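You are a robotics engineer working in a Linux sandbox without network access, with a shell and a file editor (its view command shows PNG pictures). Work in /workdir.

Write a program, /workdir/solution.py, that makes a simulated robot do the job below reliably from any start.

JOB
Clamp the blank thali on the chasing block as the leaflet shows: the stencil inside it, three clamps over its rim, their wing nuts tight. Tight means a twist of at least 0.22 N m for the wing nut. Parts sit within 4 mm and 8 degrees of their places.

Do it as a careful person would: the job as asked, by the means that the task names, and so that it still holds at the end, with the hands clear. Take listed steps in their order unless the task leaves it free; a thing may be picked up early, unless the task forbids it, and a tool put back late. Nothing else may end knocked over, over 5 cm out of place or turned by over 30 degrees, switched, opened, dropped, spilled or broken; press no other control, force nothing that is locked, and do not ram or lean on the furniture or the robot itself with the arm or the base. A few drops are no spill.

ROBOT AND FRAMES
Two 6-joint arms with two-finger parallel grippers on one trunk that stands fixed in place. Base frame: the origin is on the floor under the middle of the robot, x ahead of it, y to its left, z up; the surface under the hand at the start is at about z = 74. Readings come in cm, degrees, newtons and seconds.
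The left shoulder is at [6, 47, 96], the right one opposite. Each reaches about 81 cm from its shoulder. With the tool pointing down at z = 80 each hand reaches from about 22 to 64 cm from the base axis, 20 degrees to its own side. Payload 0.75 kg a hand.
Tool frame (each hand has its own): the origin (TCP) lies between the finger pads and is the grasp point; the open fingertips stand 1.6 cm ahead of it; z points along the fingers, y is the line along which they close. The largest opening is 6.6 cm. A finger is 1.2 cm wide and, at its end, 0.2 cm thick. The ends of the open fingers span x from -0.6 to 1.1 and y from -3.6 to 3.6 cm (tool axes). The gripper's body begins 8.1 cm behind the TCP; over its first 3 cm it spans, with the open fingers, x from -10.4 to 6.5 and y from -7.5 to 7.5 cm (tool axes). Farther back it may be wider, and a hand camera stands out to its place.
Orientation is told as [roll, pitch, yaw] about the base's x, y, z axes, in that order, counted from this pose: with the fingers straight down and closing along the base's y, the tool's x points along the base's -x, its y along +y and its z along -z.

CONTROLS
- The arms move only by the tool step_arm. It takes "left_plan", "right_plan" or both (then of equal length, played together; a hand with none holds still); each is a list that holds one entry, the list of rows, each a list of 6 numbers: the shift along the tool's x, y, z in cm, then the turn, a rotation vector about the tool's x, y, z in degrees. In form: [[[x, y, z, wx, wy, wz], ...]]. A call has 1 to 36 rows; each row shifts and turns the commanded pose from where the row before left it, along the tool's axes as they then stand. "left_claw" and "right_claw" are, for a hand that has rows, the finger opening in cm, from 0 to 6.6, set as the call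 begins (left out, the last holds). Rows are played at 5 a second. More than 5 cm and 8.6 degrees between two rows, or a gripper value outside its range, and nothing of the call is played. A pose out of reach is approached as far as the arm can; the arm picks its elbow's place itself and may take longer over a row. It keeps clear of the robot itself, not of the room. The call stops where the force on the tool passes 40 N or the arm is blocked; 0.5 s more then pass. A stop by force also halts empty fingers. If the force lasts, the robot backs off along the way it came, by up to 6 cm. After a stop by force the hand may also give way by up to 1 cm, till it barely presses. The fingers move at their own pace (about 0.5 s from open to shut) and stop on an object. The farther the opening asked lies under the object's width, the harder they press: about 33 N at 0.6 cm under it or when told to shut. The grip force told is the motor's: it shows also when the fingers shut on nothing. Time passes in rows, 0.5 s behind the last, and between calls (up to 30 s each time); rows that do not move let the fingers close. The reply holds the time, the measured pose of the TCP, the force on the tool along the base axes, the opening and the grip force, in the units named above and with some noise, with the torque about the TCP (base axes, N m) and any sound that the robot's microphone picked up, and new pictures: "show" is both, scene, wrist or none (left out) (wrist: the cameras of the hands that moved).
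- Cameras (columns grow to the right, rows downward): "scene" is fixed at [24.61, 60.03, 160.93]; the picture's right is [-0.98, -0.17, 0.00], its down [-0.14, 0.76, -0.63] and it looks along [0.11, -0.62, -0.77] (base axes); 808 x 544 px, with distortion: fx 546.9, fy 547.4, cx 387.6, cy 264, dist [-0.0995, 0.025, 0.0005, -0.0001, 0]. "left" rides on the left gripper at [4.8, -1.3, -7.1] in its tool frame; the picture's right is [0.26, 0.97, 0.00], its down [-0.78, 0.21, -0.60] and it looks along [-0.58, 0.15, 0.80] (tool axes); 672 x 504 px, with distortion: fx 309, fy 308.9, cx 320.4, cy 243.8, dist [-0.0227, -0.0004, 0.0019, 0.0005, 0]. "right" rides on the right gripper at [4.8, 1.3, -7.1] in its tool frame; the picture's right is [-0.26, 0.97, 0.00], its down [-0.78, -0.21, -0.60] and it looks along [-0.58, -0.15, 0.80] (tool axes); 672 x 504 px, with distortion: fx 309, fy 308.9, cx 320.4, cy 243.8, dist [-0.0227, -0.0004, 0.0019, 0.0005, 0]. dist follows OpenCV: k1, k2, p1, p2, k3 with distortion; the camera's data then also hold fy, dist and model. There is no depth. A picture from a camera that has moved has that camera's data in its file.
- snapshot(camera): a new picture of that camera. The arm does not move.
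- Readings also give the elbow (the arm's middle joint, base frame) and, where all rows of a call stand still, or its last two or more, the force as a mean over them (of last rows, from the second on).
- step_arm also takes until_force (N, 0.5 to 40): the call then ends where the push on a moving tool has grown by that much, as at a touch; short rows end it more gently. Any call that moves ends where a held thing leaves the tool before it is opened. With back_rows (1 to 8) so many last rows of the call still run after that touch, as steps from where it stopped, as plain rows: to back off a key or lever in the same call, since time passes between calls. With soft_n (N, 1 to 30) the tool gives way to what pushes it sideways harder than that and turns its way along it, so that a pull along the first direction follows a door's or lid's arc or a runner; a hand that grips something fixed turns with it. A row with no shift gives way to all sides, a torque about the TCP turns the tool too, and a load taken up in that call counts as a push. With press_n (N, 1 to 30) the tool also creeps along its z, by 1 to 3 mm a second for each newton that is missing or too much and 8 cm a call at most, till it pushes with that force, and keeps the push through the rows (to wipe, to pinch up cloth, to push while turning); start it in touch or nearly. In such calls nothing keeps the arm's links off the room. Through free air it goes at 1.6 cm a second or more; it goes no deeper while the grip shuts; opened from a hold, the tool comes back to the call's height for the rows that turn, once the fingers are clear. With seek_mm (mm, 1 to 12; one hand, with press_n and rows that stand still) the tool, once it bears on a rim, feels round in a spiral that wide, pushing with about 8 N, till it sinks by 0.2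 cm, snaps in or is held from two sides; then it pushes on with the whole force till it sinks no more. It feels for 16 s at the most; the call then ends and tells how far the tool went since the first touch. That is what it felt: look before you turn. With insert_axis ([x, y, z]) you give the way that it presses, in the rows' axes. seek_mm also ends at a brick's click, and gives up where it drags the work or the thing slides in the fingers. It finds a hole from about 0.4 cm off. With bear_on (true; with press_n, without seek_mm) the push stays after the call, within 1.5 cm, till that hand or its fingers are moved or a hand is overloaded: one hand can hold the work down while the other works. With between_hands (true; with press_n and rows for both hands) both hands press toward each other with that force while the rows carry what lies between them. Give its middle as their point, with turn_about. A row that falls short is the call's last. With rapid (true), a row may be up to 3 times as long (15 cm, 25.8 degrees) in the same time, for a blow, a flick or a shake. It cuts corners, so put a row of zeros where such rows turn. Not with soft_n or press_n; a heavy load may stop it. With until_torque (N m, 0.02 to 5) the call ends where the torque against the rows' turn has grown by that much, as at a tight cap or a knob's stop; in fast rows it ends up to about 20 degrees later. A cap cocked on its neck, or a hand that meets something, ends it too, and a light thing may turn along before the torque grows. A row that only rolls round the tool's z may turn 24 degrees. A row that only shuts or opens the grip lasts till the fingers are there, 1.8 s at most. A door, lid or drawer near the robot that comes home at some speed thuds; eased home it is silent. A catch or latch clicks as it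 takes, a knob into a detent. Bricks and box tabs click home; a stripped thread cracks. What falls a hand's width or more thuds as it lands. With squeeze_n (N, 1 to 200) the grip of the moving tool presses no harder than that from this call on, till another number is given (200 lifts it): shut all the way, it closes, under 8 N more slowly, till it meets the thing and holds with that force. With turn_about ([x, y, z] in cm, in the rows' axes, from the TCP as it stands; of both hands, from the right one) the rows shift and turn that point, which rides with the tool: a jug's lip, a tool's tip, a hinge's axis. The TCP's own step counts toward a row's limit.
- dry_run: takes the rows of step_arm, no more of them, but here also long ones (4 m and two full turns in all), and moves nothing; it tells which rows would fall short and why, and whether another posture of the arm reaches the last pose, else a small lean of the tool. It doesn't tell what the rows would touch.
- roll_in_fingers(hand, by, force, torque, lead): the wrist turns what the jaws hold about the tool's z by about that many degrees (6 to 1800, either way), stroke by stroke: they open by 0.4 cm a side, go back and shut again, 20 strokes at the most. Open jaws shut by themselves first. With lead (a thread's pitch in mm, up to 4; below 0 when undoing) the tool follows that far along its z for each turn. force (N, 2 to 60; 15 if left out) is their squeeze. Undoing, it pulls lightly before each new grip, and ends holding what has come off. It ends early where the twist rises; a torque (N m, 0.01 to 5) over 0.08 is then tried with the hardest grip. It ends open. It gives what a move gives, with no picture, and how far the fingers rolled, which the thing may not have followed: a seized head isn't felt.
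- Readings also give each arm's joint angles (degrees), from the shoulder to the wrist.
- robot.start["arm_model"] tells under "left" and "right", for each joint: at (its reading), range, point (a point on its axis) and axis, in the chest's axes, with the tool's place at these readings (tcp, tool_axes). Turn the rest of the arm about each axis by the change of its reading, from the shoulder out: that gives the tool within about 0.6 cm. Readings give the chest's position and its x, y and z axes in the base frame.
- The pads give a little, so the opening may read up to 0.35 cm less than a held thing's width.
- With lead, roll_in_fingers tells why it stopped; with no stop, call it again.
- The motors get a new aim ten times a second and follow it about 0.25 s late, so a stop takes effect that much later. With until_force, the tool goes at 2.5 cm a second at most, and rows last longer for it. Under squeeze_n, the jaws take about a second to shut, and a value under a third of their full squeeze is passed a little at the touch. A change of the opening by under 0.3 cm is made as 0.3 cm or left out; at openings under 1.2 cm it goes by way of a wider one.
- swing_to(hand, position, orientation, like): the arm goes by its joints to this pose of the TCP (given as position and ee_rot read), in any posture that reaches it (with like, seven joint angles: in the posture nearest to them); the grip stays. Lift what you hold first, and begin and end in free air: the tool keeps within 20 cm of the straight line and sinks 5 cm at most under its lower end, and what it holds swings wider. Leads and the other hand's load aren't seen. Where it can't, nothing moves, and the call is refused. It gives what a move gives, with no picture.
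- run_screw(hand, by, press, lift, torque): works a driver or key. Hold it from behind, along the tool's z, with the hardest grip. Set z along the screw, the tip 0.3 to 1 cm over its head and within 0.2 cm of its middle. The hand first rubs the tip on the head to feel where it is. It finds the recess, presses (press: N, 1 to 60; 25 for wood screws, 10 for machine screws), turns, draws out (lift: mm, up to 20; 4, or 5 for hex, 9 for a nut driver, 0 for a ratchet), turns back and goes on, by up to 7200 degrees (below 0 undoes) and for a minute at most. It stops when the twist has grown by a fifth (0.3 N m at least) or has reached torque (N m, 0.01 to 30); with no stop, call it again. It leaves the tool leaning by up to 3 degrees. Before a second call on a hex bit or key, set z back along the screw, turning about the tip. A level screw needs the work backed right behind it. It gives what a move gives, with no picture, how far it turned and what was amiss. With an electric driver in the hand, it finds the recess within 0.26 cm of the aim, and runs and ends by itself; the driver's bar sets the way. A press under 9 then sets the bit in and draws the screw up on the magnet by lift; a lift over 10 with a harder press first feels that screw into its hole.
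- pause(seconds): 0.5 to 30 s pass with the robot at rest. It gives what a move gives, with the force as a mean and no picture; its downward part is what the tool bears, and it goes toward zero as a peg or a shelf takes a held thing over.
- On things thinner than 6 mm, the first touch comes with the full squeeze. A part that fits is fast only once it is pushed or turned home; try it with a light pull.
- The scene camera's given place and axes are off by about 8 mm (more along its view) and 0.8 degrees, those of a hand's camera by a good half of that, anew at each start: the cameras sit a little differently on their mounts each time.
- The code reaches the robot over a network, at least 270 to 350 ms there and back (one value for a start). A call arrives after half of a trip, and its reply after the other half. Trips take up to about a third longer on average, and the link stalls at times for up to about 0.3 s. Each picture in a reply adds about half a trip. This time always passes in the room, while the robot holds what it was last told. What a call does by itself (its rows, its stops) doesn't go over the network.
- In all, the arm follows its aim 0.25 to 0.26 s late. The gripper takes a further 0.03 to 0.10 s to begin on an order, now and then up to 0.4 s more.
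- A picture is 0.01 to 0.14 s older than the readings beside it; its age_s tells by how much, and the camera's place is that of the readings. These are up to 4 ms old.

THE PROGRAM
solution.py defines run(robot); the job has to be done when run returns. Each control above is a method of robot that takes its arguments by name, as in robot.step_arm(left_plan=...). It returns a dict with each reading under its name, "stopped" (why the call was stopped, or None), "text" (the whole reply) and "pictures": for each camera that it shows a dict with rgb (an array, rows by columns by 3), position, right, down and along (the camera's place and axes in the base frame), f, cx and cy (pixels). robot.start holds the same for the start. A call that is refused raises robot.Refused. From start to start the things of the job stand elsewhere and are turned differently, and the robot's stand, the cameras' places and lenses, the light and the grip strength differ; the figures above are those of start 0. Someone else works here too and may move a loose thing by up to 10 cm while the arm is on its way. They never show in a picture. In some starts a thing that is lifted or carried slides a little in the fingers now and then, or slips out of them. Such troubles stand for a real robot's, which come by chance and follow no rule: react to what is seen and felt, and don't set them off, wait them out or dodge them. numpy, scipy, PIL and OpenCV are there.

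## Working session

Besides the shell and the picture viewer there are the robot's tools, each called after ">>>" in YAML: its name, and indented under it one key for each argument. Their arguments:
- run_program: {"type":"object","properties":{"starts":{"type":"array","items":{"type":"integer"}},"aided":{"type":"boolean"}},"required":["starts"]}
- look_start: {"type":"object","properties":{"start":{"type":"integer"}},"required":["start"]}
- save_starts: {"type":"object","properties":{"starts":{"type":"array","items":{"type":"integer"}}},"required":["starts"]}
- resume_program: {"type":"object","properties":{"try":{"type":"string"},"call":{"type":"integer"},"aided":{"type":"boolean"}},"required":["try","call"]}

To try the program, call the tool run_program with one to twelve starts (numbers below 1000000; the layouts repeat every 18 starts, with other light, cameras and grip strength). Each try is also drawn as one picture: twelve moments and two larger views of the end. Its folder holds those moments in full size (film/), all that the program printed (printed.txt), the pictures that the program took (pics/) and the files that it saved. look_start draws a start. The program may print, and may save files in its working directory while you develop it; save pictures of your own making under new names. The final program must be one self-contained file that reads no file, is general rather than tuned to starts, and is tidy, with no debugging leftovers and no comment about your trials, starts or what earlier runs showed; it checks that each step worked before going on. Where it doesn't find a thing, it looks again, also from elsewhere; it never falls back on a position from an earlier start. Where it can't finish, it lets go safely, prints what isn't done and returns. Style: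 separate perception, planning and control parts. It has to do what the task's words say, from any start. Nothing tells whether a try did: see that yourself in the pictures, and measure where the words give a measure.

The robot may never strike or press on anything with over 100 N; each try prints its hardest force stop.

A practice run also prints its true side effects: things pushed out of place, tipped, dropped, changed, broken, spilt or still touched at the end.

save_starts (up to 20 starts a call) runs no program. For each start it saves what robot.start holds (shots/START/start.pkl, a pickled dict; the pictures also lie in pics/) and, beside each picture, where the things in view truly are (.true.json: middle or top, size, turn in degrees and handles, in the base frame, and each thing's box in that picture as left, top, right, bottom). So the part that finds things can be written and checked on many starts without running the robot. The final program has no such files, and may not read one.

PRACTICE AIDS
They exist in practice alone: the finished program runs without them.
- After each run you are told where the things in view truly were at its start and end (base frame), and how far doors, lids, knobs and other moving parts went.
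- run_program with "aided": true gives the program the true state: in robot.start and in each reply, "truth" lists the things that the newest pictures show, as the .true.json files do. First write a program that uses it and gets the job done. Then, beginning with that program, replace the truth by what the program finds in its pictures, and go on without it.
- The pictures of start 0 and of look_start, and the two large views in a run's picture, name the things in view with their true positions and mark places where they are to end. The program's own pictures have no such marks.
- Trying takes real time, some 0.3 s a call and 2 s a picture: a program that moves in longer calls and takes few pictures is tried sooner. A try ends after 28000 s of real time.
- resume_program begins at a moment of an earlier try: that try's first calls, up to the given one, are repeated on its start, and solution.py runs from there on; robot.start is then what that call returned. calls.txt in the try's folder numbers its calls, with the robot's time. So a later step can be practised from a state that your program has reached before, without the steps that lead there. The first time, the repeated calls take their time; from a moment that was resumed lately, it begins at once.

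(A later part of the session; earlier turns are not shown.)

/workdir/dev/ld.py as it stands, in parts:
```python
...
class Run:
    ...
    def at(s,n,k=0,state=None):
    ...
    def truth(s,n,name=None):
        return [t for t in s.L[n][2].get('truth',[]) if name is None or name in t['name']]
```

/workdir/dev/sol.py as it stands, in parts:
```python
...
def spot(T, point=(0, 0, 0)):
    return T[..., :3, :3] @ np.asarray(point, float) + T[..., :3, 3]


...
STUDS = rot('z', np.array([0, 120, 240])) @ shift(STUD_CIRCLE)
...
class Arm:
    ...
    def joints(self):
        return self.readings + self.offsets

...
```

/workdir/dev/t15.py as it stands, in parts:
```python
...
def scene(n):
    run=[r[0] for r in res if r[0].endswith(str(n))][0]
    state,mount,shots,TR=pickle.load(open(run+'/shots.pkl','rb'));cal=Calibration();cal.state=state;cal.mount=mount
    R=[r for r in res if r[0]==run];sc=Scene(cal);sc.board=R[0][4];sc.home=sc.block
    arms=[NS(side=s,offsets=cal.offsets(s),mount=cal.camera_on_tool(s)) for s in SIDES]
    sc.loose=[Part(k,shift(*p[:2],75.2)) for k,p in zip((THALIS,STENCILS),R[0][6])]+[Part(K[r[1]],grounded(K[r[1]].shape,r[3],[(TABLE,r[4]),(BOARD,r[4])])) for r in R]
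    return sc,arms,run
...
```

```bash
cd /workdir && cat src/i_job.py
```

```text
# ======================================================================================
# The job
# ======================================================================================

SURVEY = ((30, 38), (50, 38), (50, 20), (30, 20), (28, 2), (46, 2))
PARKING = {side: shift(29, np.sign(place[1]) * 41, 102) @ DOWN for side, place in SHOULDER.items()}
ATTEMPTS = 6
TIGHT = .6


def note(*words):
    pass


class Eyes:
    """Moves the hands about in free air, and keeps the scene up to date with their cameras."""

    def __init__(self, rig):
        self.rig, self.arms, self.calibration = rig, list(rig.arms.values()), rig.calibration
        self.scene = Scene(rig.calibration)

    def travel(self, arm, goal, alone=True, **options):
        other = self.arms[arm is self.arms[0]]
        if alone:
            self.park(other)
        balls = hand_balls(arm.side, OPEN)
        if arm.load:
            balls = np.r_[balls, np.pad(apply(arm.load.pose, arm.load.kind.shape.vertices[::2]), ((0, 0), (0, 1)), constant_values=.3)]
        path = route(arm.side, arm.joints, inverse(arm.side, goal), self.scene.hazards() + [(HAND, other.tool)], balls)
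        stop = self.rig.follow({arm: paced(arm.side, path, 2.2 if arm.load else 3.5)}, **options)
        if stop:
            raise Trouble(f'stopped on the way: {stop}')

    def park(self, arm):
        if norm(spot(arm.tool) - spot(PARKING[arm.side])) > 4:
            self.travel(arm, PARKING[arm.side], alone=False)

    def look(self, arm, target, distance, slant=0., earlier=()):
        eyes = [spot(view.pose) for view in earlier]
        goal = viewpoint(arm, self.scene.hazards(), np.array(target, float), distance, slant, eyes)
        self.travel(arm, goal, claws=None if arm.load else {arm: OPEN}, look=True)
        return self.rig.view(arm)

    def survey(self, arm):
        outward = np.sign(SHOULDER[arm.side][1])
        return (self.look(arm, (x, y * outward, TABLE_HEIGHT + 1), 32) for x, y in SURVEY)

    def nearest_arm(self, place):
        return min(self.arms, key=lambda arm: norm(place - SHOULDER[arm.side]) + .3 * norm(place - spot(arm.tool)))

    def calibrate(self):
        """Learn the cameras' mounts and the joints' errors, and find the block and the board."""
        shots = []
        for arm in self.arms:
            self.park(arm)
        for arm in self.arms[::-1]:
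            pictures = [self.rig.robot.start['pictures'][arm.side]]
            for _ in self.survey(arm):
                pictures.append(arm.picture)
                shots.append((arm, arm.picture, arm.readings, arm.gap))
            self.calibration.mount[arm.side], quality = camera_mount(pictures, self.calibration.mount[arm.side])
            arm.cast = colour_cast([View(picture, None) for picture in pictures[1:]])
            if self.scene.home is None:
                found = block_in(self.rig.view(arm), shift(46, 0, TABLE_HEIGHT + BOARD_HEIGHT), 22)
                self.calibration.block_moved(found.pose, 10, 30)
                self.scene.home = found.pose
            views = []
            for distance, slant in ((34, 10), (28, 30), (24, 30), (28, 40), (24, 30)):
                views.append(self.look(arm, spot(self.scene.block, (0, 0, 4)), distance, slant, views))
                shots.append((arm, arm.picture, arm.readings, arm.gap))
                self.sight_block(arm, views[-1], search=len(views) < 3)
        views = [arm.view_of(*shot) for arm, *shot in shots]
        self.scene.board, self.scene.home = find_board(views, self.scene.block).pose, self.scene.block
        return views

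    def sight_block(self, arm, view, hiding=(), search=False):
        """The block's pose as this view shows it. The sighting also refines the calibration."""
        block, others = self.scene.block, self.scene.work()[1:] + list(hiding)
        found = best(fit([view], BLOCK, block, reaches, (.6, 2), others) for reaches in ((14, 10, 7, 4, 3, 2), (5, 3, 2, 2)))
        if search and found.quality < .72:
            pose = block_in(view, block, 12).pose
            pose = pose @ rot('z', -120 * round(yaw(inv(block) @ pose) / 120))
            others = [(shape, pose @ inv(block) @ place) for shape, place in others]
            found = best([found, fit([view], BLOCK, pose, (5, 3, 2, 2), (.6, 2), others)])
        note('block', found.quality, found.count, untwist(inv(block) @ found.pose))
        if found.quality > .5 and found.count > 40:
            self.calibration.update(arm.side, arm.readings, inv(view.pose) @ found.pose, found.information)
        return found

    def find_block(self, arm):
        views = []
        for _ in range(4):
            views.append(self.look(arm, spot(self.scene.block, (0, 0, 4)), 26, 25, views))
            if self.sight_block(arm, views[-1], search=True).quality > .6:
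                return
        raise Trouble('the block is not where it was')

    def inspect(self, kind, place):
        """Look closely at a place; a part of this kind that lies there joins the loose ones."""
        arm, views = self.nearest_arm(place), []
        for slant in (0, 35, 35, 25, 45, 15):
            views.append(self.look(arm, place, 16 if kind.small else 24, slant, views))
            if len(views) >= 3:
                found = (small_part_in if kind.small else disc_in)(views, kind, place, self.scene.solids())
                note('inspect', kind.name, place, found.quality, spot(found.pose), tilt(found.pose))
                if not .3 < found.quality < .58:
                    break
        if found.quality > .48:
            self.scene.enter(kind, grounded(kind.shape, found.pose, self.scene.solids()), self.scene.block)

    def take_stock(self, views):
        for kind in KINDS:
            for place in self.scene.candidates(views, kind)[:self.scene.missing(kind) + 3]:
                known = any(p.kind is kind and norm((p.middle - place)[:2]) < 2.6 for p in self.scene.loose)
                if self.scene.missing(kind) and not known:
                    self.inspect(kind, place)

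    def restock(self, kind):
        views = []
        for arm in self.arms[::1 if kind in (THALIS, NUTS) else -1]:
            if self.scene.missing(kind):
                views += self.survey(arm)
                self.take_stock(views)


class Job:
    """The leaflet's steps, each checked, with recovery from whatever goes wrong on the way."""

    def __init__(self, robot):
        self.rig = Rig(robot)
        self.eyes = Eyes(self.rig)
        self.arms, self.scene = self.eyes.arms, self.eyes.scene
        self.failures, self.rests = [], 0

    def work(self):
        """Take the steps in their order; after trouble, get clear and go on from the state that is found."""
        for attempt in range(ATTEMPTS):
            try:
                if attempt:
                    self.recover()
                while self.step():
                    pass
                return
            except Trouble as trouble:
                note('TROUBLE', trouble)
                self.get_clear()

    def step(self):
        scene = self.scene
        slack = [nut for nut in scene.on_block(NUTS) if not nut.tight]
        due = [kind for kind in KINDS if scene.free_studs(kind)]
        if scene.board is None:
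            self.eyes.take_stock(self.eyes.calibrate())
        elif slack:
            self.tighten(slack[0])
            self.turn_block(-scene.turned)
        elif due:
            self.advance(due[0])
        elif abs(scene.turned) > 12:
            self.turn_block(-scene.turned)
        else:
            return False
        return True

    def get_clear(self):
        """Lift the hands off the work; an empty one opens first."""
        for arm in self.arms:
            with suppress(Trouble):
                if arm.load and arm.gap < .08:
                    arm.load = None
                if not arm.load:
                    self.rig.hold([arm], 3, claws={arm: arm.gap + 1.3}, squeeze_n=200)
                rise = np.clip(self.scene.block[2, 3] + 15 - spot(arm.tool)[2], 0, STANDOFF)
                if rise > 0:
                    self.rig.line(arm, withdrawn(arm.tool, rise))

    def recover(self):
        """See where the block is now, and put back what a hand still holds."""
        if self.scene.board is not None:
            self.eyes.find_block(self.eyes.nearest_arm(spot(self.scene.block)))
        for arm in self.arms:
            if arm.load:
                self.put_down(arm, arm.load.origin)

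    # ---- turning the block ----

    def turn_block(self, turn, within=7.):
        goal = yaw(self.scene.block) + turn
        for _ in range(10):
            left = wrap(goal - yaw(self.scene.block))
            if abs(left) < within:
                return
            self.stroke(left)
        raise Trouble('the block does not turn')

    def stroke(self, turn):
        """Hold two studs and carry the block round, and back toward its own place."""
        start = self.scene.block
        turn, holds = plan_stroke(self.arms, self.scene, turn)
        note('STROKE', turn, [(k, lean_of(h).round()) for k, h in holds])
        for arm, (stud, hold) in zip(self.arms, holds):
            self.eyes.travel(arm, withdrawn(start @ hold, STANDOFF), alone=arm is self.arms[0], claws={arm: HANDLE_GAP}, look=True)
            self.eyes.sight_block(arm, self.rig.view(arm))
            self.descend(arm, self.scene.block @ hold, 2.)
            note('handle', spot(arm.tool) - spot(self.scene.block @ hold))
        on_nut = any(self.scene.nut_on(stud) for stud, _ in holds)
        self.rig.hold(self.arms, 6, claws=dict.fromkeys(self.arms, 0), squeeze_n=12 if on_nut else 200)
        note('gaps', [arm.gap for arm in self.arms])
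        start = self.scene.block
        holds = [inv(start) @ arm.tool for arm in self.arms]
        goal, block, aimed = shift(*self.scene.home[:2, 3], start[2, 3]) @ rot('z', yaw(start) + turn), start, start
        for _ in range(3 if min(arm.gap for arm in self.arms) > .4 else 0):
            way = untwist(inv(block) @ goal)
            if abs(way[5]) < 3:
                break
            way *= 1 if block is start else min(1, 12 / abs(way[5]))
            blocks = aimed @ twist(np.linspace(0, 1, int(abs(way[5]) / 3) + 3)[1:, None] * way)
            stop = self.rig.follow({arm: inverse(arm.side, blocks @ hold) for arm, hold in zip(self.arms, holds)}, free=False)
            aimed, block = blocks[-1], held_block(start, holds, [arm.tool for arm in self.arms])
            note('turned', stop, untwist(inv(goal) @ block), *[self.rig.robot.last[a.side + '_ft_force'] for a in self.arms])
            if stop:
                break
        self.rig.relax(self.arms)
        self.rig.hold(self.arms, 3, claws=dict.fromkeys(self.arms, HANDLE_GAP), squeeze_n=200)
        self.rig.follow({arm: straight(arm.side, arm.tool, withdrawn(arm.tool, STANDOFF), 5) for arm in self.arms})
        self.rig.calibration.block_moved(block, 1, 5)
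        self.eyes.find_block(self.arms[1])
        note('stroke', turn, untwist(inv(start) @ self.scene.block), untwist(inv(self.scene.home) @ self.scene.block))

    def descend(self, arm, tool, free):
        """Come down on a pose from above, correcting the way while still so far off."""
        self.rig.line(arm, withdrawn(tool, free), 1.2)
        self.rig.settle(arm, withdrawn(tool, free), .15, .3, 3)
        self.rig.line(arm, tool, .6, free=False)
        self.rig.nudge(arm, tool)

    # ---- moving a part ----

    def advance(self, kind):
        """One try at getting a further part of this kind onto its seat."""
        self.eyes.restock(kind)
        parts = [part for part in self.scene.loose if part.kind is kind]
        plan = plan_transfer(self.arms, parts, self.scene, self.failures, 2 * self.rests)
        if plan.arm is None:
            self.scene.loose = [part for part in self.scene.loose if part not in parts]
            raise Trouble(f'no {kind.name} within reach')
        note('PLAN', kind.name, plan.arm.side, plan.cost, 'seated', plan.seated, 'turn', plan.turn, 'at', plan.part.middle, tilt(plan.part.pose),
             'width', plan.grasp.widths, 'leans', lean_of(plan.part.pose @ inv(plan.grasp.grips)), lean_of(plan.target @ inv(plan.grasp.grips)))
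        self.turn_block(plan.turn)
        self.pick(plan.arm, plan.part, plan.grasp)
        if plan.seated:
            self.mount(plan.arm, plan.stud)
        else:
            self.lay_down(plan.arm)

    def pick(self, arm, part, grasp):
        kind, tool = part.kind, part.pose @ inv(grasp.grips)
        self.failures.append(tool)
        self.eyes.travel(arm, withdrawn(tool, STANDOFF), claws={arm: grasp.openings}, look=True)
        self.scene.loose.remove(part)
        seen = best(fit([self.rig.view(arm)], kind.shape, part.pose, reaches, ((.3, .3, .08), (1, 1, 2)), self.scene.solids(),
                        shift(*part.middle)) for reaches in ((12, 8, 5, 3, 2), (5, 3, 2)))
        change = spot(seen.pose @ inv(part.pose) @ tool) - spot(tool)
        note('pre', seen.quality, seen.count, change)
        if seen.quality < .4 or norm(change) > .8:
            self.failures.pop()
            raise Trouble(f'the {kind.name} is no longer there')
        tool = shift(*change) @ tool
        self.descend(arm, shift(z=-.2) @ tool, 1.7)
        miss = spot(inv(arm.tool) @ tool)
        note('down', spot(arm.tool) - spot(tool))
        self.rig.hold([arm], 4, claws={arm: 0})
        note('gap', arm.gap, grasp.widths, pad_margin(apply(grasp.grips, np.array(kind.pinches[0].pairs, float)))[0])
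        load = Load(kind, shift(miss[0], 0, miss[2]) @ grasp.grips, grasp.widths, grasp.openings, arm.tool)
        if not load.fills(arm.gap):
            self.rig.hold([arm], 3, claws={arm: grasp.openings})
            raise Trouble(f'the fingers miss the {kind.name}')
        arm.load = load
        self.rig.line(arm, shift(z=STANDOFF + 1) @ arm.tool, 1.2, look=True)
        self.check_grip(arm)
        self.failures.pop()

    def check_grip(self, arm):
        """Measure how the part lies in the fingers."""
        load = arm.load
        seen = held_part_in(self.rig.view(arm), load.kind, arm.tool, load.pose)
        note('grip', seen.quality, seen.count, arm.gap, untwist(inv(arm.tool @ PADS) @ seen.pose @ inv(load.pose) @ PADS))
        if seen.quality < .4 or not load.fills(arm.gap):
            raise Trouble(f'the {load.kind.name} is not well in the fingers')
        load.pose = inv(arm.tool) @ seen.pose
        if load.kind is NUTS:
            note('margin', pad_margin(apply(load.pose, np.array(NUTS.pinches[0].pairs[0]))))

    def carry(self, arm, pose):
        self.eyes.travel(arm, pose @ inv(arm.load.pose), look=True)

    def aim(self, arm, seat):
        """From one picture: the tool's pose that puts the part on its seat, and how far off the part is now."""
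        load = arm.load
        self.check_grip(arm)
        self.eyes.sight_block(arm, self.rig.view(arm), [(load.kind.shape, arm.tool @ load.pose)])
        held = arm.tool @ load.pose
        block = fit([self.rig.view(arm)], BLOCK, self.scene.block, (5, 3, 2, 2), (.06, .15),
                    self.scene.work()[1:] + [(load.kind.shape, held)], self.scene.block @ seat)
        if block.quality < .45 and block.count > 40:
            raise Trouble('the block is not where it was')
        seat = block.pose @ seat
        if load.kind in (THALIS, NUTS):
            seat = seat @ rot('z', yaw(inv(seat) @ held))
        note('aim', block.quality, block.count, spot(inv(self.scene.block) @ block.pose), untwist(inv(seat) @ held))
        return seat @ inv(load.pose), untwist(inv(seat) @ held)

    def mount(self, arm, stud):
        load, kind = arm.load, arm.load.kind
        plan = plan_mount(arm, Part(kind, arm.tool @ load.pose), Grasps.of(load), self.scene, [stud], np.zeros(1), np.zeros(1))
        note('mount', plan.cost, plan.stud)
        if plan.cost > 9:
            return self.lay_down(arm)
        self.carry(arm, self.scene.block @ shift(z=kind.entry) @ plan.target)
        goal, off = self.aim(arm, plan.target)
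        for _ in range(4):
            self.rig.line(arm, shift(z=kind.hover + .4) @ goal, .8)
            for _ in range(3):
                self.rig.settle(arm, shift(z=kind.hover) @ goal)
                goal, off = self.aim(arm, plan.target)
                if norm(off[:2]) < .1 and norm(off[3:]) < 2.5:
                    break
            self.lower(arm, goal, kind.hover)
            goal, off = self.aim(arm, plan.target)
            if not kind.small or (off[2] < .3 and norm(off[:2]) < .4):
                break
        else:
            raise Trouble(f'the {kind.name} does not go onto its seat')
        turn = yaw(inv(self.scene.block @ plan.target) @ arm.tool @ load.pose) if kind is NUTS else 0
        self.release(arm)
        self.check_seat(arm, kind, plan.target @ rot('z', turn))

    def lower(self, arm, goal, height):
        """Go down in short steps, feeling sideways where the part does not follow."""
        bias = np.zeros(3)
        for level in np.linspace(height, -.1, int(height / 1.1) + 2)[1:]:
            target = shift(z=level) @ goal
            for k in range(7):
                feel = spot(rot('z', 137 * k), (.12 * max(k - 1, 0) ** .5, 0, 0))
                self.rig.line(arm, shift(*bias + feel) @ target, .35, free=False)
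                miss = spot(target) - spot(arm.tool)
                note('lower', level, miss)
                bias[:2] = np.clip(bias[:2] + .6 * miss[:2], -.4, .4)
                if miss[2] > -.42:
                    break
            else:
                return

    def release(self, arm):
        self.rig.hold([arm], 3, claws={arm: arm.load.opening})
        arm.load = None
        self.rig.line(arm, withdrawn(arm.tool, STANDOFF + 1), 1.2)

    def lay_down(self, arm):
        load = arm.load
        plan = plan_rest(arm, Part(load.kind, arm.tool @ load.pose), Grasps.of(load), self.scene)
        self.rests += 1
        note('REST', plan.cost)
        if plan.grasp is None:
            return self.put_down(arm, load.origin)
        pose = self.scene.block @ plan.target
        self.carry(arm, shift(z=STANDOFF) @ pose)
        self.check_grip(arm)
        self.put_down(arm, pose @ inv(load.pose))

    def put_down(self, arm, tool):
        """Set the load down with the tool at about this pose, and see how it has come to lie."""
        kind = arm.load.kind
        if norm(spot(arm.tool) - spot(tool)) > STANDOFF + 2:
            self.eyes.travel(arm, shift(z=STANDOFF) @ tool)
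        self.rig.line(arm, tool, .8, free=False)
        place = spot(arm.tool @ arm.load.pose, kind.shape.middle)
        self.release(arm)
        self.eyes.inspect(kind, place)

    def check_seat(self, arm, kind, seat):
        """Look at a part that was let go on its seat; it counts as mounted only if it sits right."""
        views, others = [], self.scene.work()
        for slant in (25, 40):
            views.append(self.eyes.look(arm, spot(self.scene.block @ seat, kind.shape.middle), 17 if kind.small else 25, slant, views))
        block = fit(views, BLOCK, self.scene.block, (6, 4, 3, 2), (.3, .5), others[1:] + [(kind.shape, self.scene.block @ seat)]).pose
        turns = span(80, 20) if kind is NUTS else (-8, 0, 8)
        seen = best(fit(views, kind.shape, block @ seat @ rot('z', turn), (10, 6, 4, 3, 2), (.4, 8), others) for turn in turns)
        note('SEAT', kind.name, seen.quality, untwist(inv(block @ seat) @ seen.pose))
        if seen.quality < .45 or not self.scene.enter(kind, seen.pose, block):
            raise Trouble(f'the {kind.name} does not sit on its seat')
        self.rests = 0

    # ---- tightening ----

    def tighten(self, nut):
        """Straddle the wings with the fingers and turn the nut by half turns, till it is tight."""
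        arm, turn, attitude = plan_fork(self.arms, self.scene, nut)
        note('FORK', arm.side, turn, lean_of(attitude))
        self.turn_block(turn)
        self.eyes.travel(arm, shift(z=STANDOFF) @ self.fork_pose(arm, nut, attitude), claws={arm: FORK_GAP})
        self.eyes.sight_block(arm, self.rig.view(arm))
        for k in range(36):
            self.rig.line(arm, shift(z=FORK_LIFT) @ self.fork_pose(arm, nut, attitude), look=True)
            off = self.sight_nut(arm, nut)
            if off is None:
                self.scene.mounted.remove(nut)
                self.eyes.find_block(arm)
                return self.check_seat(arm, NUTS, nut.pose)
            tool = self.fork_pose(arm, nut, attitude)
            self.rig.roll(arm, inverse(arm.side, tool)[5] - arm.joints[5], 22)
            self.rig.settle(arm, shift(z=FORK_LIFT - .6) @ tool, .15, .3, 4)
            self.rig.line(arm, tool, .7, free=False)
            self.rig.nudge(arm, tool)
            start, miss = arm.joints[5], spot(arm.tool) - spot(tool)
            if miss[2] < .4:
                stop = nut.down and abs(off) > 45 or self.rig.roll(arm, FORK_END - start, 7 if nut.down else 12, until_torque=.25)
                note('fork', k, miss, start, arm.joints[5], arm.twisting, str(stop)[:20])
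                nut.pose = nut.pose @ rot('z', min(start + FORK_PLAY - arm.joints[5], 0))
                self.rig.roll(arm, max(start - arm.joints[5], -35), 15)
                nut.tight = bool(stop) and nut.down and self.wring(arm, nut)
            else:
                note('blocked', miss)
            self.rig.line(arm, shift(z=FORK_LIFT + 3 * nut.tight) @ arm.tool)
            if nut.tight:
                return
            self.rig.roll(arm, inverse(arm.side, self.fork_pose(arm, nut, attitude))[5] - arm.joints[5], 22)
        raise Trouble('the nut does not get tight')

    def fork_pose(self, arm, nut, attitude):
        """The tool's pose for the start of a stroke: square to the wings, with the wrist wound back."""
        tool = square_to(fork_tools(self.scene.block, nut.stud, attitude), (self.scene.block @ nut.pose)[:3, 0])
        return rolled_to(arm, tool, wrap(inverse(arm.side, tool)[5] + 60, 180) - 60)

    def sight_nut(self, arm, nut):
        """Renew a mounted nut's pose; tell how far it is turned from the last one, or None if it does not show."""
        self.eyes.sight_block(arm, self.rig.view(arm))
        block = self.scene.block
        seen = nut_in(self.rig.view(arm), block @ STUDS[nut.stud], block @ nut.pose, self.scene.work(nut))
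        pose, off = inv(block) @ seen.pose, wrap(yaw(inv(block @ nut.pose) @ seen.pose), 180)
        note('nut', seen.quality, off, spot(inv(STUDS[nut.stud]) @ pose), tilt(pose))
        if seen.quality < .4 or tilt(pose) > 12:
            return None
        nut.pose = STUDS[nut.stud] @ shift(z=pose[2, 3]) @ rot('z', yaw(inv(STUDS[nut.stud]) @ pose))
        return off

    def wring(self, arm, nut):
        """Pinch the nut's body and twist it about the stud; tell whether it got tight."""
        self.rig.line(arm, shift(z=-.4) @ arm.tool, free=False)
        self.rig.hold([arm], 3, claws={arm: 0})
        self.rig.relax([arm])
        axis, start, turned = shift(*spot(self.scene.block @ STUDS[nut.stud])), forward(arm.side, arm.aim + arm.offsets), 0
        while arm.twisting < TIGHT and turned < 90:
            turned += 4 if arm.twisting < .25 else 2
            aim = inverse(arm.side, axis @ rot('z', -turned) @ inv(axis) @ start)
            stop = aim[5] > JOINT_HIGH[5] or self.rig.command({arm: np.array([aim, aim]) - arm.offsets})
            note('  wring', turned, arm.joints[5], arm.gap, arm.twisting, arm.torque[2], stop)
            if stop:
                break
        tight = arm.twisting >= TIGHT
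        self.rig.relax([arm])
        self.rig.hold([arm], 2, claws={arm: FORK_GAP})
        return tight
```

View /workdir/start0/pics/000_scene.png

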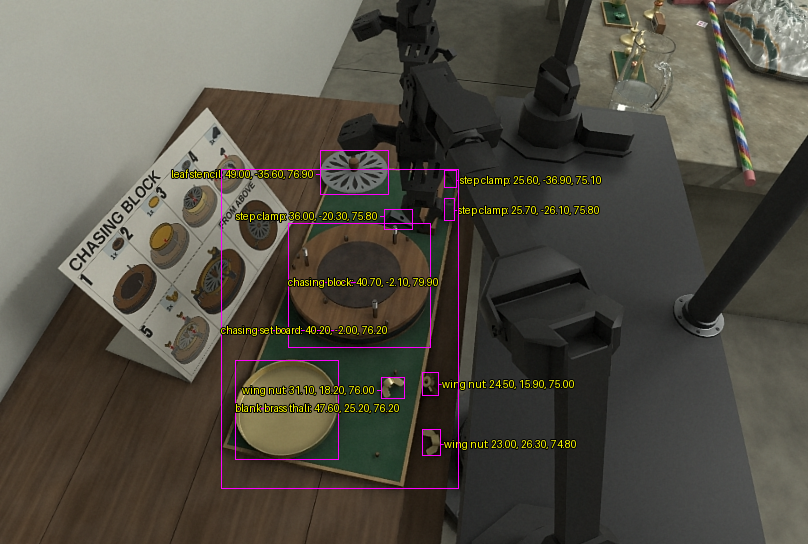

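```bash
cd /workdir && ls dev runs shots | head -120; cat dev/ld.py dev/x3.py dev/t14.py dev/t15.py dev/ed.py dev/n.sh
```

```text
dev:
__pycache__
blockobs.pkl
camcal.pkl
data.py
dbg.py
ed.py
exp.py
grid.py
kin.py
last.sh
ld.py
mont.py
n.sh
o0
o0.txt
o1
o1.txt
parts0.pkl
parts1.pkl
rp.py
show.py
sol.py
state_a.pkl
state_c3251.pkl
state_c3515.pkl
t1.py
t10.py
t11.py
t12.py
t13.py
t14.py
t15.py
t16.py
t17.py
t18.py
t19.py
t2.py
t3.py
t4.py
t5.py
t6.py
t7.py
t8.py
t9.py
vis.py
x1.py
x2.py
x3.py
x4.py

runs:
002_start1
003_start0
004_start0
005_start0
005_start13
005_start2
005_start6
006_start14
007_start14
008_start14
009_start14
010_start14
011_start6
012_start0
013_start14
013_start3
014_start12
014_start14
015_start18
015_start19
015_start20
015_start21
015_start22
015_start23
015_start24
015_start25
016_start26
016_start27
016_start28
016_start29
016_start31
016_start33
016_start34
016_start35
017_start0
018_start0
018_start12
019_start0
019_start12
020_start5
021_start5
022_start5
023_start0
023_start5
024_start0
024_start12
024_start5

shots:
0
1
10
11
12
13
14
15
16
17
2
3
4
5
6
7
8
9
"""Run(glob): .at(n) -> Job with the state noted at call n and the readings of that call; .view(n)."""
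import sys;sys.path.insert(0,'/workdir/dev')
from data import *
import sol
class Run:
    def __init__(s,g):
        s.dir=sorted(glob.glob(f'/workdir/runs/{g}*'))[0];s.L=kin.load(s.dir,False);s.S=[]
        with open(s.dir+'/snap.pkl','rb') as f:
            while True:
                try:s.S.append(pickle.load(f))
                except EOFError:break
        s.start=s.reply(0)
    def reply(s,n):
        r=dict(s.L[n][2])
        if r.get('pictures'):r['pictures']={c:dict(p,rgb=cv2.imdecode(p['rgb'],1)) for c,p in r['pictures'].items()}
        return r
    def at(s,n,k=0,state=None):
        m=state or n
        c=[x for i,x in s.S if i==m];x=c[min(k,len(c)-1)] if c else ([x for i,x in s.S if i<m] or [s.S[0][1]])[-1]
        job=Job(s);sc=job.scene;cal=sc.calibration;cal.state,cal.doubt,cal.mount=x['state'].copy(),x['doubt'].copy(),x['mount']
        sc.board,sc.home=x['board'],x['home'];sc.loose,sc.mounted=([Part(KINDS[k],*r) for k,*r in x[w]] for w in ('loose','mounted'))
        for a in job.arms:
            a.read(s.reply(n));a.cast=x['cast'][a.side];a.aim=a.readings
            if a.side in x['held']:k,*r=x['held'][a.side];a.load=Load(KINDS[k],*r)
        return job
    def view(s,n,state=None,side=None):
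        job=s.at(n,state=state);a=[a for a in job.arms if a.picture is not None and side in (None,a.side)][0];v=job.rig.view(a);v.side=a.side;v.arm=a;return v
    def truth(s,n,name=None):
        return [t for t in s.L[n][2].get('truth',[]) if name is None or name in t['name']]
from dbg import *
sol.LOUD=('TROUBLE','CRASH','END')
@guarded
def run(robot,note):
    job=robot.job=Job(robot);job.work()
    for a in job.arms:job.eyes.park(a)
    note('END',len(job.scene.mounted),sum(p.tight for p in job.scene.mounted),job.scene.turned,time.process_time())
from data import *
import time,sys
from types import SimpleNamespace as NS
res=pickle.load(open(f'parts{sys.argv[1]}.pkl','rb'))[0]
K={'wing nut':NUTS,'step clamp':CLAMPS}
for run in sorted({r[0] for r in res}):
    state,mount,shots,TR=pickle.load(open(run+'/shots.pkl','rb'));cal=Calibration();cal.state=state;cal.mount=mount
    R=[r for r in res if r[0]==run];sc=Scene(cal);sc.board=R[0][4];sc.home=sc.block
    arms=[NS(side=s,offsets=cal.offsets(s),mount=cal.camera_on_tool(s)) for s in SIDES]
    sc.loose=[Part(k,shift(*p[:2],75.2)) for k,p in zip((THALIS,STENCILS),R[0][6])]+[Part(K[r[1]],grounded(K[r[1]].shape,r[3],[(TABLE,r[4]),(BOARD,r[4])])) for r in R]
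    out=run[-2:]+f' {spot(sc.block)[:2].round()}';t0=time.time()
    for kind in KINDS:
        out+=' |'
        rests=0
        while sc.free_studs(kind):
            p=plan_transfer(arms,[q for q in sc.loose if q.kind is kind],sc,[],rests)
            if p.arm is None:
                out+=' NONE';q=[q for q in sc.loose if q.kind is kind][0];sc.loose.remove(q);st=sc.free_studs(kind)[0];sc.mounted.append(Part(kind,kind.seats(st)[0],st));continue
            out+=f" {p.arm.side[0]}{p.cost:.1f}/{lean_of(p.part.pose@inv(p.grasp.grips)):.0f}/{lean_of(sc.block@p.target@inv(p.grasp.grips)):.0f}"+(f"t{p.turn:.0f}" if p.turn else '')
            if not p.seated:
                out+=f'R{tilt(p.part.pose):.0f}>{tilt(p.target):.0f}';p.part.pose=sc.block@p.target;rests+=2
                if len(out)>250:break
                continue
            rests=0;cal.state[19]+=p.turn;sc.loose.remove(p.part);sc.mounted.append(Part(kind,p.target,p.stud))
    try:s=plan_stroke(arms,sc,60)[0]
    except Trouble:s=None
    print(out,'stroke',s,round(time.time()-t0),flush=True)
from data import *
import time,sys
from types import SimpleNamespace as NS
res=pickle.load(open('parts0.pkl','rb'))[0]+pickle.load(open('parts1.pkl','rb'))[0]
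K={'wing nut':NUTS,'step clamp':CLAMPS}
def scene(n):
    run=[r[0] for r in res if r[0].endswith(str(n))][0]
    state,mount,shots,TR=pickle.load(open(run+'/shots.pkl','rb'));cal=Calibration();cal.state=state;cal.mount=mount
    R=[r for r in res if r[0]==run];sc=Scene(cal);sc.board=R[0][4];sc.home=sc.block
    arms=[NS(side=s,offsets=cal.offsets(s),mount=cal.camera_on_tool(s)) for s in SIDES]
    sc.loose=[Part(k,shift(*p[:2],75.2)) for k,p in zip((THALIS,STENCILS),R[0][6])]+[Part(K[r[1]],grounded(K[r[1]].shape,r[3],[(TABLE,r[4]),(BOARD,r[4])])) for r in R]
    return sc,arms,run
if __name__=='__main__':
  ims=[]
  for n in sorted({r[0][-2:] for r in res}):
    sc,arms,run=scene(n)
    for p in sc.loose[2:]:
        c=min([np.inf]+[x for a in arms for x in grasps_of(a,p,sc.bounds()+sc.solids(p),[]).costs])
        if c>1.5:
            print(n,p.kind.name,round(c,1),p.middle,'board',spot(inv(sc.board),p.middle),'tilt',tilt(p.pose).round(),'x',p.pose[:3,0],'low',apply(inv(sc.board)@p.pose,p.kind.shape.vertices)[:,2].min().round(2))
            cal,V,TR,E=loadrun(run);v=[v for v in V if isinstance(v.tag,tuple) and norm(spot(E,v.tag[1])-p.middle)<1][1]
            ims.append(draw(v,[(p.kind.shape,p.pose)],1.3,(p.middle,170)))
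  show(ims,6)
def sub(f,a,b,n=1):
    import glob
    f=glob.glob('/workdir/src/'+f+'*')[0];s=open(f).read();assert s.count(a)>=1,(f,a);assert n==0 or s.count(a)==n,(f,a,s.count(a));open(f,'w').write(s.replace(a,b))
def cut(f,a,b,new):
    """replace from the start of a up to the start of b"""
    import glob
    f=glob.glob('/workdir/src/'+f+'*')[0];s=open(f).read();i=s.index(a);j=s.index(b,i+1) if b else len(s);open(f,'w').write(s[:i]+new+s[j:])
# n.sh run-glob [grep-pattern] : notes of a run
for d in /workdir/runs/$1*; do echo "== ${d##*/}"; grep -E "${2:-.}" $d/notes.txt | sed 's/  */ /g; s/\[ /[/g' | cut -c1-${3:-200}; done
```

```bash
cd /workdir && cat dev/dbg.py; for d in runs/024* runs/016*; do echo $d $(stat -c '%w %y' $d/notes.txt 2>/dev/null| cut -c12-19,48-55) $(stat -c '%w' $d | cut -c12-19) $(wc -l < $d/calls.txt) $(ls $d/pics | wc -l); done; ls runs/024_start5; tail -3 runs/024_start5/printed.txt; tail -2 runs/024_start5/calls.txt | cut -c1-200
```

```text
import sol,kin,pickle,time,traceback
from sol import *
np.set_printoptions(precision=2,suppress=True,linewidth=170)
def snap(job):
    s=job.scene;c=s.calibration;P=lambda L:[(KINDS.index(p.kind),p.pose.copy(),p.stud,p.tight) for p in L]
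    return dict(state=c.state.copy(),doubt=c.doubt.copy(),mount=dict(c.mount),cast={a.side:a.cast for a in job.arms},board=s.board,home=s.home,loose=P(s.loose),mounted=P(s.mounted),
        held={a.side:(KINDS.index(a.load.kind),a.load.pose.copy(),a.load.width,a.load.opening) for a in job.arms if getattr(a,'load',None)})
def setup(robot,quiet=()):
    robot=kin.Rec(robot);log=open('notes.txt','w');sf=open('snap.pkl','wb');robot.job=None
    def note(*w):
        s=f"{robot.n} "+' '.join(f'{x:.2f}' if isinstance(x,float) else str(x) for x in w)
        print(s,file=log,flush=True)
        if str(w[0]).isupper() and w[0] in getattr(sol,'LOUD',(w[0],)):print(s)
        if robot.job:pickle.dump((robot.n,snap(robot.job)),sf);sf.flush()
    sol.note=note
    return robot,note
def tr(robot,name):
    return [(np.round(t['centre'],2).tolist(),t.get('yaw'),t.get('tilt')) for t in robot.last.get('truth',[]) if t['name']==name]
def guarded(f):
    def run(robot):
        robot,note=setup(robot)
        try:f(robot,note)
        except Exception as e:note('CRASH',repr(e)[:300],[(x.name,x.lineno) for x in traceback.extract_tb(e.__traceback__)][1:])
    return run
runs/024_start0 03:16:5903:37:14 03:16:58 608 530
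runs/024_start12 03:16:5803:37:44 03:16:58 801 358
runs/024_start5 03:16:5903:37:48 03:16:59 833 390
runs/016_start26 00:55:01 46 84
runs/016_start27 00:55:12 46 84
runs/016_start28 00:55:13 45 84
runs/016_start29 00:55:11 45 84
runs/016_start31 00:55:13 45 84
runs/016_start33 00:55:00 45 84
runs/016_start34 00:55:01 45 84
runs/016_start35 00:55:01 45 84
calls.txt
film
film.png
log.pkl
notes.txt
pics
printed.txt
snap.pkl
solution.py
273 TROUBLE the wing nut is not well in the fingers
292 TROUBLE the fingers miss the wing nut
833 END 8 3 -1.39 76.71
832 1805.7 s step_arm
833 1809.4 s step_arm
```

```bash
cd /workdir && sh dev/n.sh 024_start0 '.' 150 | awk '$1>=255 && $1<=312' | head -70
```

```text
255 grip 0.83 137 3.91 [-0.01 0. 0.01 0.14 0.05 0.39]
255 margin [-0.59 0.15]
255 block 0.79 193 [0.14 -0.04 -0.08 0.05 0.21 0.17]
255 aim 0.79 188 [0.08 -0.02 -0.04] [-0.32 -0.7 3.64 -0.67 -0.67 -0. ]
258 grip 0.79 139 3.91 [-0.01 -0. 0.01 -0.54 0.42 -0.44]
258 margin [-0.59 0.12]
258 block 0.71 129 [0.07 0.01 -0.04 0.01 0.47 0.21]
258 aim 0.67 124 [0.06 -0. -0.01] [-0.04 0.02 1.29 -0.34 0.75 0. ]
259 lower 0.62 [-0.06 -0.03 -0.02]
260 lower -0.10 [0.03 -0.03 -0.15]
261 grip 0.78 138 3.91 [-0. 0. 0.01 0.11 -0.62 0.21]
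261 margin [-0.59 0.12]
261 block 0.72 89 [-0.02 0.03 0.11 0.3 1.72 0.1 ]
261 aim 0.62 97 [0.06 0.01 -0. ] [-0.01 0.02 0.03 0.68 -0.07 0. ]
265 SEAT wing nut 0.82 [-0.1 -0.08 0.26 -0.22 0.02 -0.14]
265 FORK left 0.00 0.00
267 block 0.75 47 [-0.08 -0.09 0.5 1.21 2.57 0.49]
268 block 0.75 31 [0.09 -0.07 -0.07 0.29 0.01 0.2 ]
268 nut 0.71 -0.11 [-0.01 -0.02 8.65] 0.99
273 fork 0 [-0.01 0.07 -0.09] -37.60 124.43 0.05 None
277 block 0.76 55 [0.19 0.07 0.07 -0.19 2. -0.77]
277 nut 0.77 -55.34 [0.02 0. 8.51] 0.68
282 fork 1 [-0.03 0.01 -0.08] -54.91 124.29 0.08 None
286 block 0.72 70 [0. -0. -0.02 0.8 -1.51 -2.78]
286 nut 0.24 -23.49 [0.04 0.08 8.82] 4.40
287 block 0.74 202 [0.04 0.03 -0. 0.11 0.06 3.52]
289 SEAT wing nut 0.54 [-0.13 -0.13 -0. -2.66 -1.14 -75.34]
289 STROKE -69.70 [(1, np.float64(0.0)), (2, np.float64(0.0))]
290 block 0.84 68 [0.01 0. 0.03 0.1 -0.08 0.05]
293 handle [-0.07 0.1 0.02]
294 block 0.75 59 [-0.02 -0.03 -0.01 0.19 0.23 0. ]
299 handle [0.08 0.15 0.13]
300 gaps [0.71, 0.71]
301 turned None [-0.44 -0.03 0. 0. 0. 9.87] [-20.4, 8.0, 2.8] [18.5, 10.8, -1.9]
302 turned None [0.26 -0.18 0. 0. 0. 0.38] [-22.8, 12.7, 2.6] [5.6, -6.7, 0.3]
307 block 0.84 157 [-0.09 0.01 0. 0.01 0.03 1.13]
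307 stroke -69.70 [-0.04 -0.66 0. 0. 0. -68.19] [0.17 -0.17 0.03 0. 0. 1.55]
307 FORK right 0.00 21.00
309 block 0.66 27 [-0.02 0.2 -0.06 0.06 0.19 -0.12]
310 block 0.69 30 [-0.05 0.19 -0. 0.34 0.36 0.08]
310 nut 0.78 1.96 [-0.08 0.14 8.57] 0.92
```

```bash
cd /workdir/dev && cat > t20.py <<'E'
from ld import *
import sys
r=Run(sys.argv[1]);side=sys.argv[2]
for n in range(int(sys.argv[3]),int(sys.argv[4])):
    j=r.at(n);a=[a for a in j.arms if a.side==side][0];rep=r.L[n][2];kw=r.L[n][1]
    st=[k for k in range(3)];P=spot(inv(j.scene.block)@a.tool,(0,0,1.6));k=np.argmin([norm((P-spot(s))[:2]) for s in STUDS])
    print(n,len(kw.get(side+'_plan',[[]])[0]),'tip',spot(inv(STUDS[k]),P).round(2),'q6',a.joints[5].round(),'el',a.joints[2].round(),'F',rep[side+'_ft_force'],'tw',round(a.twisting,2),'gap',a.gap,str(rep['stopped'])[:30],[(t.get('yaw'),t['centre'][:2]) for t in r.truth(n,'chasing block')])
E
python3 t20.py 024_start0 left 268 288
```

```text
268 4 tip [-0.07 -0.   11.13] q6 -37.0 el 55.0 F [2.0, -3.5, 3.8] tw -0.06 gap 2.99 None [(-22.0, [40.4, -2.0]), (-100.0, [72.0, 0.7])]
269 1 tip [-0.03  0.02 11.08] q6 -38.0 el 55.0 F [-2.5, 2.9, 2.6] tw -0.01 gap 2.99 None [(-22.0, [40.4, -2.0]), (-100.0, [72.0, 0.7])]
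270 1 tip [-0.01 -0.04 10.51] q6 -38.0 el 56.0 F [2.4, -2.9, 3.5] tw 0.06 gap 2.99 None [(-22.0, [40.4, -2.0]), (-100.0, [72.0, 0.7])]
271 3 tip [ 0.01 -0.02  8.8 ] q6 -38.0 el 58.0 F [2.0, -3.4, 3.6] tw 0.06 gap 2.99 None [(-22.0, [40.4, -2.0]), (-100.0, [72.0, 0.7])]
272 1 tip [0.06 0.03 8.56] q6 -38.0 el 58.0 F [2.1, -2.3, 2.8] tw 0.07 gap 2.99 None [(-22.0, [40.4, -2.0]), (-100.0, [72.0, 0.7])]
273 14 tip [0.09 0.05 8.17] q6 124.0 el 59.0 F [-3.8, 5.5, 1.4] tw 0.05 gap 3.03 None [(-22.0, [40.4, -2.0]), (-100.0, [72.0, 0.7])]
274 3 tip [0.04 0.09 8.15] q6 91.0 el 59.0 F [-7.7, 9.5, -0.4] tw -0.05 gap 2.99 None [(-22.0, [40.4, -2.0]), (-100.0, [72.0, 0.7])]
275 3 tip [ 0.04  0.19 10.2 ] q6 90.0 el 57.0 F [-0.3, 1.5, -6.0] tw -0.0 gap 2.99 None [(-22.0, [40.4, -2.0]), (-100.0, [72.0, 0.7])]
276 10 tip [ 0.13  0.05 10.83] q6 -110.0 el 56.0 F [-3.1, 2.6, -4.9] tw -0.01 gap 2.99 None [(-22.0, [40.4, -2.0]), (-100.0, [72.0, 0.7])]
277 2 tip [-0.02 -0.15 11.71] q6 -111.0 el 54.0 F [3.3, -3.6, -2.4] tw -0.01 gap 2.99 None [(-22.0, [40.4, -2.0]), (-100.0, [72.0, 0.7])]
278 3 tip [-0.06 -0.18 11.75] q6 -56.0 el 55.0 F [9.3, -8.4, 0.4] tw 0.01 gap 2.99 None [(-22.0, [40.4, -2.0]), (-100.0, [72.0, 0.7])]
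279 2 tip [-0.   -0.08 10.54] q6 -55.0 el 57.0 F [2.6, -2.6, 3.5] tw 0.04 gap 2.99 None [(-22.0, [40.4, -2.0]), (-100.0, [72.0, 0.7])]
280 3 tip [-0.01  0.05  8.76] q6 -55.0 el 58.0 F [1.8, -1.0, 2.8] tw 0.06 gap 2.99 None [(-22.0, [40.4, -2.0]), (-100.0, [72.0, 0.7])]
281 1 tip [0.   0.03 8.57] q6 -55.0 el 58.0 F [2.5, -2.6, 4.3] tw 0.01 gap 2.99 None [(-22.0, [40.4, -2.0]), (-100.0, [72.0, 0.7])]
282 15 tip [0.18 0.13 8.11] q6 124.0 el 59.0 F [-8.0, 9.0, 0.7] tw 0.08 gap 3.03 None [(-22.0, [40.4, -2.0]), (-100.0, [72.0, 0.7])]
283 3 tip [0.08 0.17 8.03] q6 90.0 el 58.0 F [1.3, -2.0, 2.0] tw -0.01 gap 2.99 None [(-22.0, [40.4, -2.0]), (-100.0, [72.0, 0.7])]
284 3 tip [ 0.09  0.29 10.23] q6 90.0 el 56.0 F [-0.8, 0.2, -5.3] tw -0.03 gap 2.99 None [(-22.0, [40.4, -2.0]), (-100.0, [72.0, 0.7])]
285 10 tip [-0.01  0.06 10.92] q6 -110.0 el 55.0 F [10.1, -9.3, -0.7] tw 0.02 gap 2.99 None [(-22.0, [40.4, -2.0]), (-100.0, [72.0, 0.7])]
286 2 tip [ 0.06  0.04 10.97] q6 -111.0 el 56.0 F [5.3, -6.3, -2.7] tw -0.01 gap 2.99 None [(-22.0, [40.4, -2.0]), (-100.0, [72.0, 0.7])]
287 8 tip [-4.9   1.93 18.54] q6 -128.0 el 61.0 F [5.0, -10.7, -0.8] tw 0.04 gap 6.6 None [(-22.0, [40.4, -2.0]), (-100.0, [72.0, 0.7])]
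```

```bash
cd /workdir && sh dev/n.sh 024_start0 'FORK|fork|nut|wring|TROUBLE|blocked|SEAT' 110 | awk '$1>=307 && $1<=440' | awk '{printf "%s; ", $0} END{print ""}' | cut -c1-2600; echo; sh dev/n.sh 024_start12 'FORK|STROKE|TROUBLE|SEAT' 110 | awk '$1>=200' | head -30
```

```text
307 FORK right 0.00 21.00; 310 nut 0.78 1.96 [-0.08 0.14 8.57] 0.92; 315 fork 0 [0.03 0.14 0.04] -58.96 123.98 0.10 None; 319 nut 0.79 7.28 [-0.05 0.04 8.48] 0.40; 325 fork 1 [0.05 -0.03 -0.06] -114.76 124.55 0.13 None; 329 nut 0.83 3.20 [-0.03 0.01 8.41] 0.17; 334 fork 2 [-0.02 0. -0.23] -113.87 124.11 0.13 None; 338 nut 0.81 19.86 [-0.03 0.03 8.32] 0.35; 342 fork 3 [-0.1 0.02 0.03] -130.50 123.52 0.29 None; 346 nut 0.80 -5.66 [0.01 0.1 8.32] 0.92; 350 fork 4 [0.02 0.1 0. ] -106.21 98.34 -0.08 stopped in row 19 (r; 354 nut 0.71 -36.33 [0.01 -0.03 8.29] 0.43; 360 fork 5 [0.01 0.04 -0.03] -100.70 124.38 0.12 None; 364 nut 0.78 -7.62 [-0.01 -0.02 8.25] 1.24; 368 fork 6 [0.05 0.01 0.03] -103.42 -4.44 0.02 stopped in row 10 (r; 372 nut 0.81 29.09 [0.12 0.18 8.28] 0.89; 376 fork 7 [-0.02 0.04 0.09] -89.06 96.36 0.04 stopped in row 17 (r; 380 nut 0.78 -27.15 [0.12 0.13 8.23] 0.25; 384 fork 8 [-0.03 0.04 -0.1 ] -110.25 94.26 0.06 stopped in row 19 (r; 388 nut 0.77 -27.00 [0.11 0.05 8.19] 0.23; 393 fork 9 [0.02 0.11 -0.01] -113.90 124.48 0.09 None; 397 nut 0.76 -0.94 [0.06 0.09 8.02] 0.96; 402 fork 10 [0.02 -0.01 -0.05] -109.59 124.03 0.10 None; 406 nut 0.81 1.53 [0.05 0.1 7.95] 0.19; 411 fork 11 [0.06 -0.07 -0.16] -112.65 123.58 0.25 None; 415 nut 0.73 -28.58 [0.11 0.12 7.94] 0.76; 421 fork 12 [-0.19 0.02 -0.34] -84.57 124.53 0.11 None; 425 nut 0.76 34.17 [0.07 0.16 7.84] 0.38; 429 fork 13 [-0.06 -0.04 0.08] -143.19 83.75 0.10 stopped in row 34 (r; 434 wring 4 53.21 2.04 0.38 0.37 None; 435 wring 6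 55.71 2.04 0.44 0.45 None; 436 wring 8 57.87 2.04 0.48 0.48 None; 437 wring 10 60.35 2.04 0.47 0.47 None; 438 wring 12 62.60 2.04 0.54 0.55 None; 439 wring 14 65.36 2.04 0.51 0.51 None; 440 wring 16 67.41 2.04 0.65 0.63 None; 

== 024_start12
221 SEAT clamp 0.76 [-0.02 0.15 -0.07 0.4 -0.41 -0.19]
221 STROKE 44.66 [(2, np.float64(32.0)), (0, np.float64(40.0))]
238 STROKE 73.36 [(1, np.float64(32.0)), (2, np.float64(24.0))]
256 STROKE 49.22 [(1, np.float64(32.0)), (2, np.float64(40.0))]
293 SEAT wing nut 0.81 [0.01 0.02 0.1 0.85 0.54 0.08]
293 FORK left 0.00 27.00
355 SEAT wing nut 0.82 [0.02 -0.03 -0. -0.02 0.27 -48.05]
355 STROKE -68.25 [(1, np.float64(32.0)), (2, np.float64(40.0))]
371 FORK right -73.94 24.00
371 STROKE -73.94 [(1, np.float64(40.0)), (2, np.float64(24.0))]
555 STROKE 71.10 [(1, np.float64(40.0)), (2, np.float64(32.0))]
595 SEAT wing nut 0.87 [-0.04 -0.01 0.07 0.05 0.07 0.34]
595 FORK left 0.00 12.00
747 TROUBLE the arm cannot go straight there
750 FORK left 0.00 12.00
761 TROUBLE the arm cannot go straight there
764 FORK left 0.00 12.00
774 TROUBLE the arm cannot go straight there
777 FORK left 0.00 12.00
787 TROUBLE the arm cannot go straight there
790 FORK left 0.00 12.00
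798 TROUBLE the arm cannot go straight there
```

```bash
cd /workdir/dev && python3 - <<'E'
from ld import *
for g in ('024_start0','024_start12','024_start5'):
    r=Run(g);last=None;out=[]
    for n in range(len(r.L)):
        t=[t for t in r.truth(n) if t['name']=='chasing block']
        if t:
            v=(t[0]['yaw'],*t[0]['centre'][:2])
            if v!=last:out.append((n,*v));last=v
    print(g,out)
E
```

```text
024_start0 [(0, -92.0, 40.7, -2.1), (76, -92.0, 40.8, -2.1), (104, -92.0, 40.7, -2.1), (112, -92.0, 40.8, -2.1), (139, -141.0, 42.5, -1.9), (140, -148.0, 41.3, -1.2), (172, -148.0, 41.4, -1.2), (185, -148.0, 41.3, -1.2), (186, -54.0, 42.5, -2.2), (187, -41.0, 43.1, -2.4), (188, -29.0, 41.2, -2.6), (206, -23.0, 40.4, -2.2), (207, -22.0, 40.3, -2.1), (229, -22.0, 40.4, -2.0), (301, -81.0, 40.3, -2.1), (302, -90.0, 41.0, -2.2), (342, -90.0, 41.0, -2.1), (368, -89.0, 41.1, -2.0), (411, -89.0, 41.2, -1.9), (489, -89.0, 41.1, -1.9)]
024_start12 [(0, -90.0, 57.1, -0.4), (173, -148.0, 59.4, -0.4), (174, -162.0, 57.2, 0.2), (192, -162.0, 57.1, 0.2), (193, -171.0, 55.9, -0.5), (194, 178.0, 57.5, -0.7), (232, -148.0, 58.9, -0.5), (233, -141.0, 57.6, -0.8), (234, -140.0, 57.6, -0.8), (250, -78.0, 57.6, -0.3), (251, -67.0, 57.7, -0.7), (267, -31.0, 59.4, -0.5), (268, -18.0, 57.3, -1.2), (348, -22.0, 58.1, -1.5), (365, -81.0, 56.7, -0.3), (366, -88.0, 57.3, -0.4), (385, -151.0, 59.2, -0.2), (386, -161.0, 57.5, 0.3), (449, -161.0, 57.6, 0.3), (460, -161.0, 57.5, 0.3), (472, -161.0, 57.6, 0.3), (481, -161.0, 57.7, 0.3), (493, -161.0, 57.6, 0.3), (496, -161.0, 57.7, 0.3), (514, -161.0, 57.7, 0.2), (518, -161.0, 57.8, 0.2), (523, -161.0, 57.7, 0.2), (545, -161.0, 57.6, 0.2), (550, -161.0, 57.6, 0.1), (551, -162.0, 57.6, 0.1), (567, -162.0, 57.6, 0.2), (568, -100.0, 57.0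, 0.1), (569, -89.0, 57.6, -0.5), (695, -89.0, 57.7, -0.5)]
024_start5 [(0, -92.0, 51.0, -3.8), (129, -92.0, 51.1, -3.8), (152, -92.0, 51.0, -3.8), (153, -157.0, 52.9, -3.7), (154, -165.0, 51.4, -3.4), (193, -165.0, 51.5, -3.4), (194, -78.0, 51.8, -3.8), (195, -67.0, 51.2, -4.0), (196, -67.0, 51.2, -4.1), (215, -44.0, 53.1, -4.4), (216, -33.0, 51.5, -4.5), (255, -25.0, 50.3, -3.8), (256, -24.0, 50.2, -3.7), (257, -24.0, 50.3, -3.8), (458, -24.0, 50.2, -3.7), (469, -24.0, 50.3, -3.7), (478, -24.0, 50.2, -3.7), (492, -83.0, 50.8, -4.2), (493, -93.0, 51.5, -4.0)]
```

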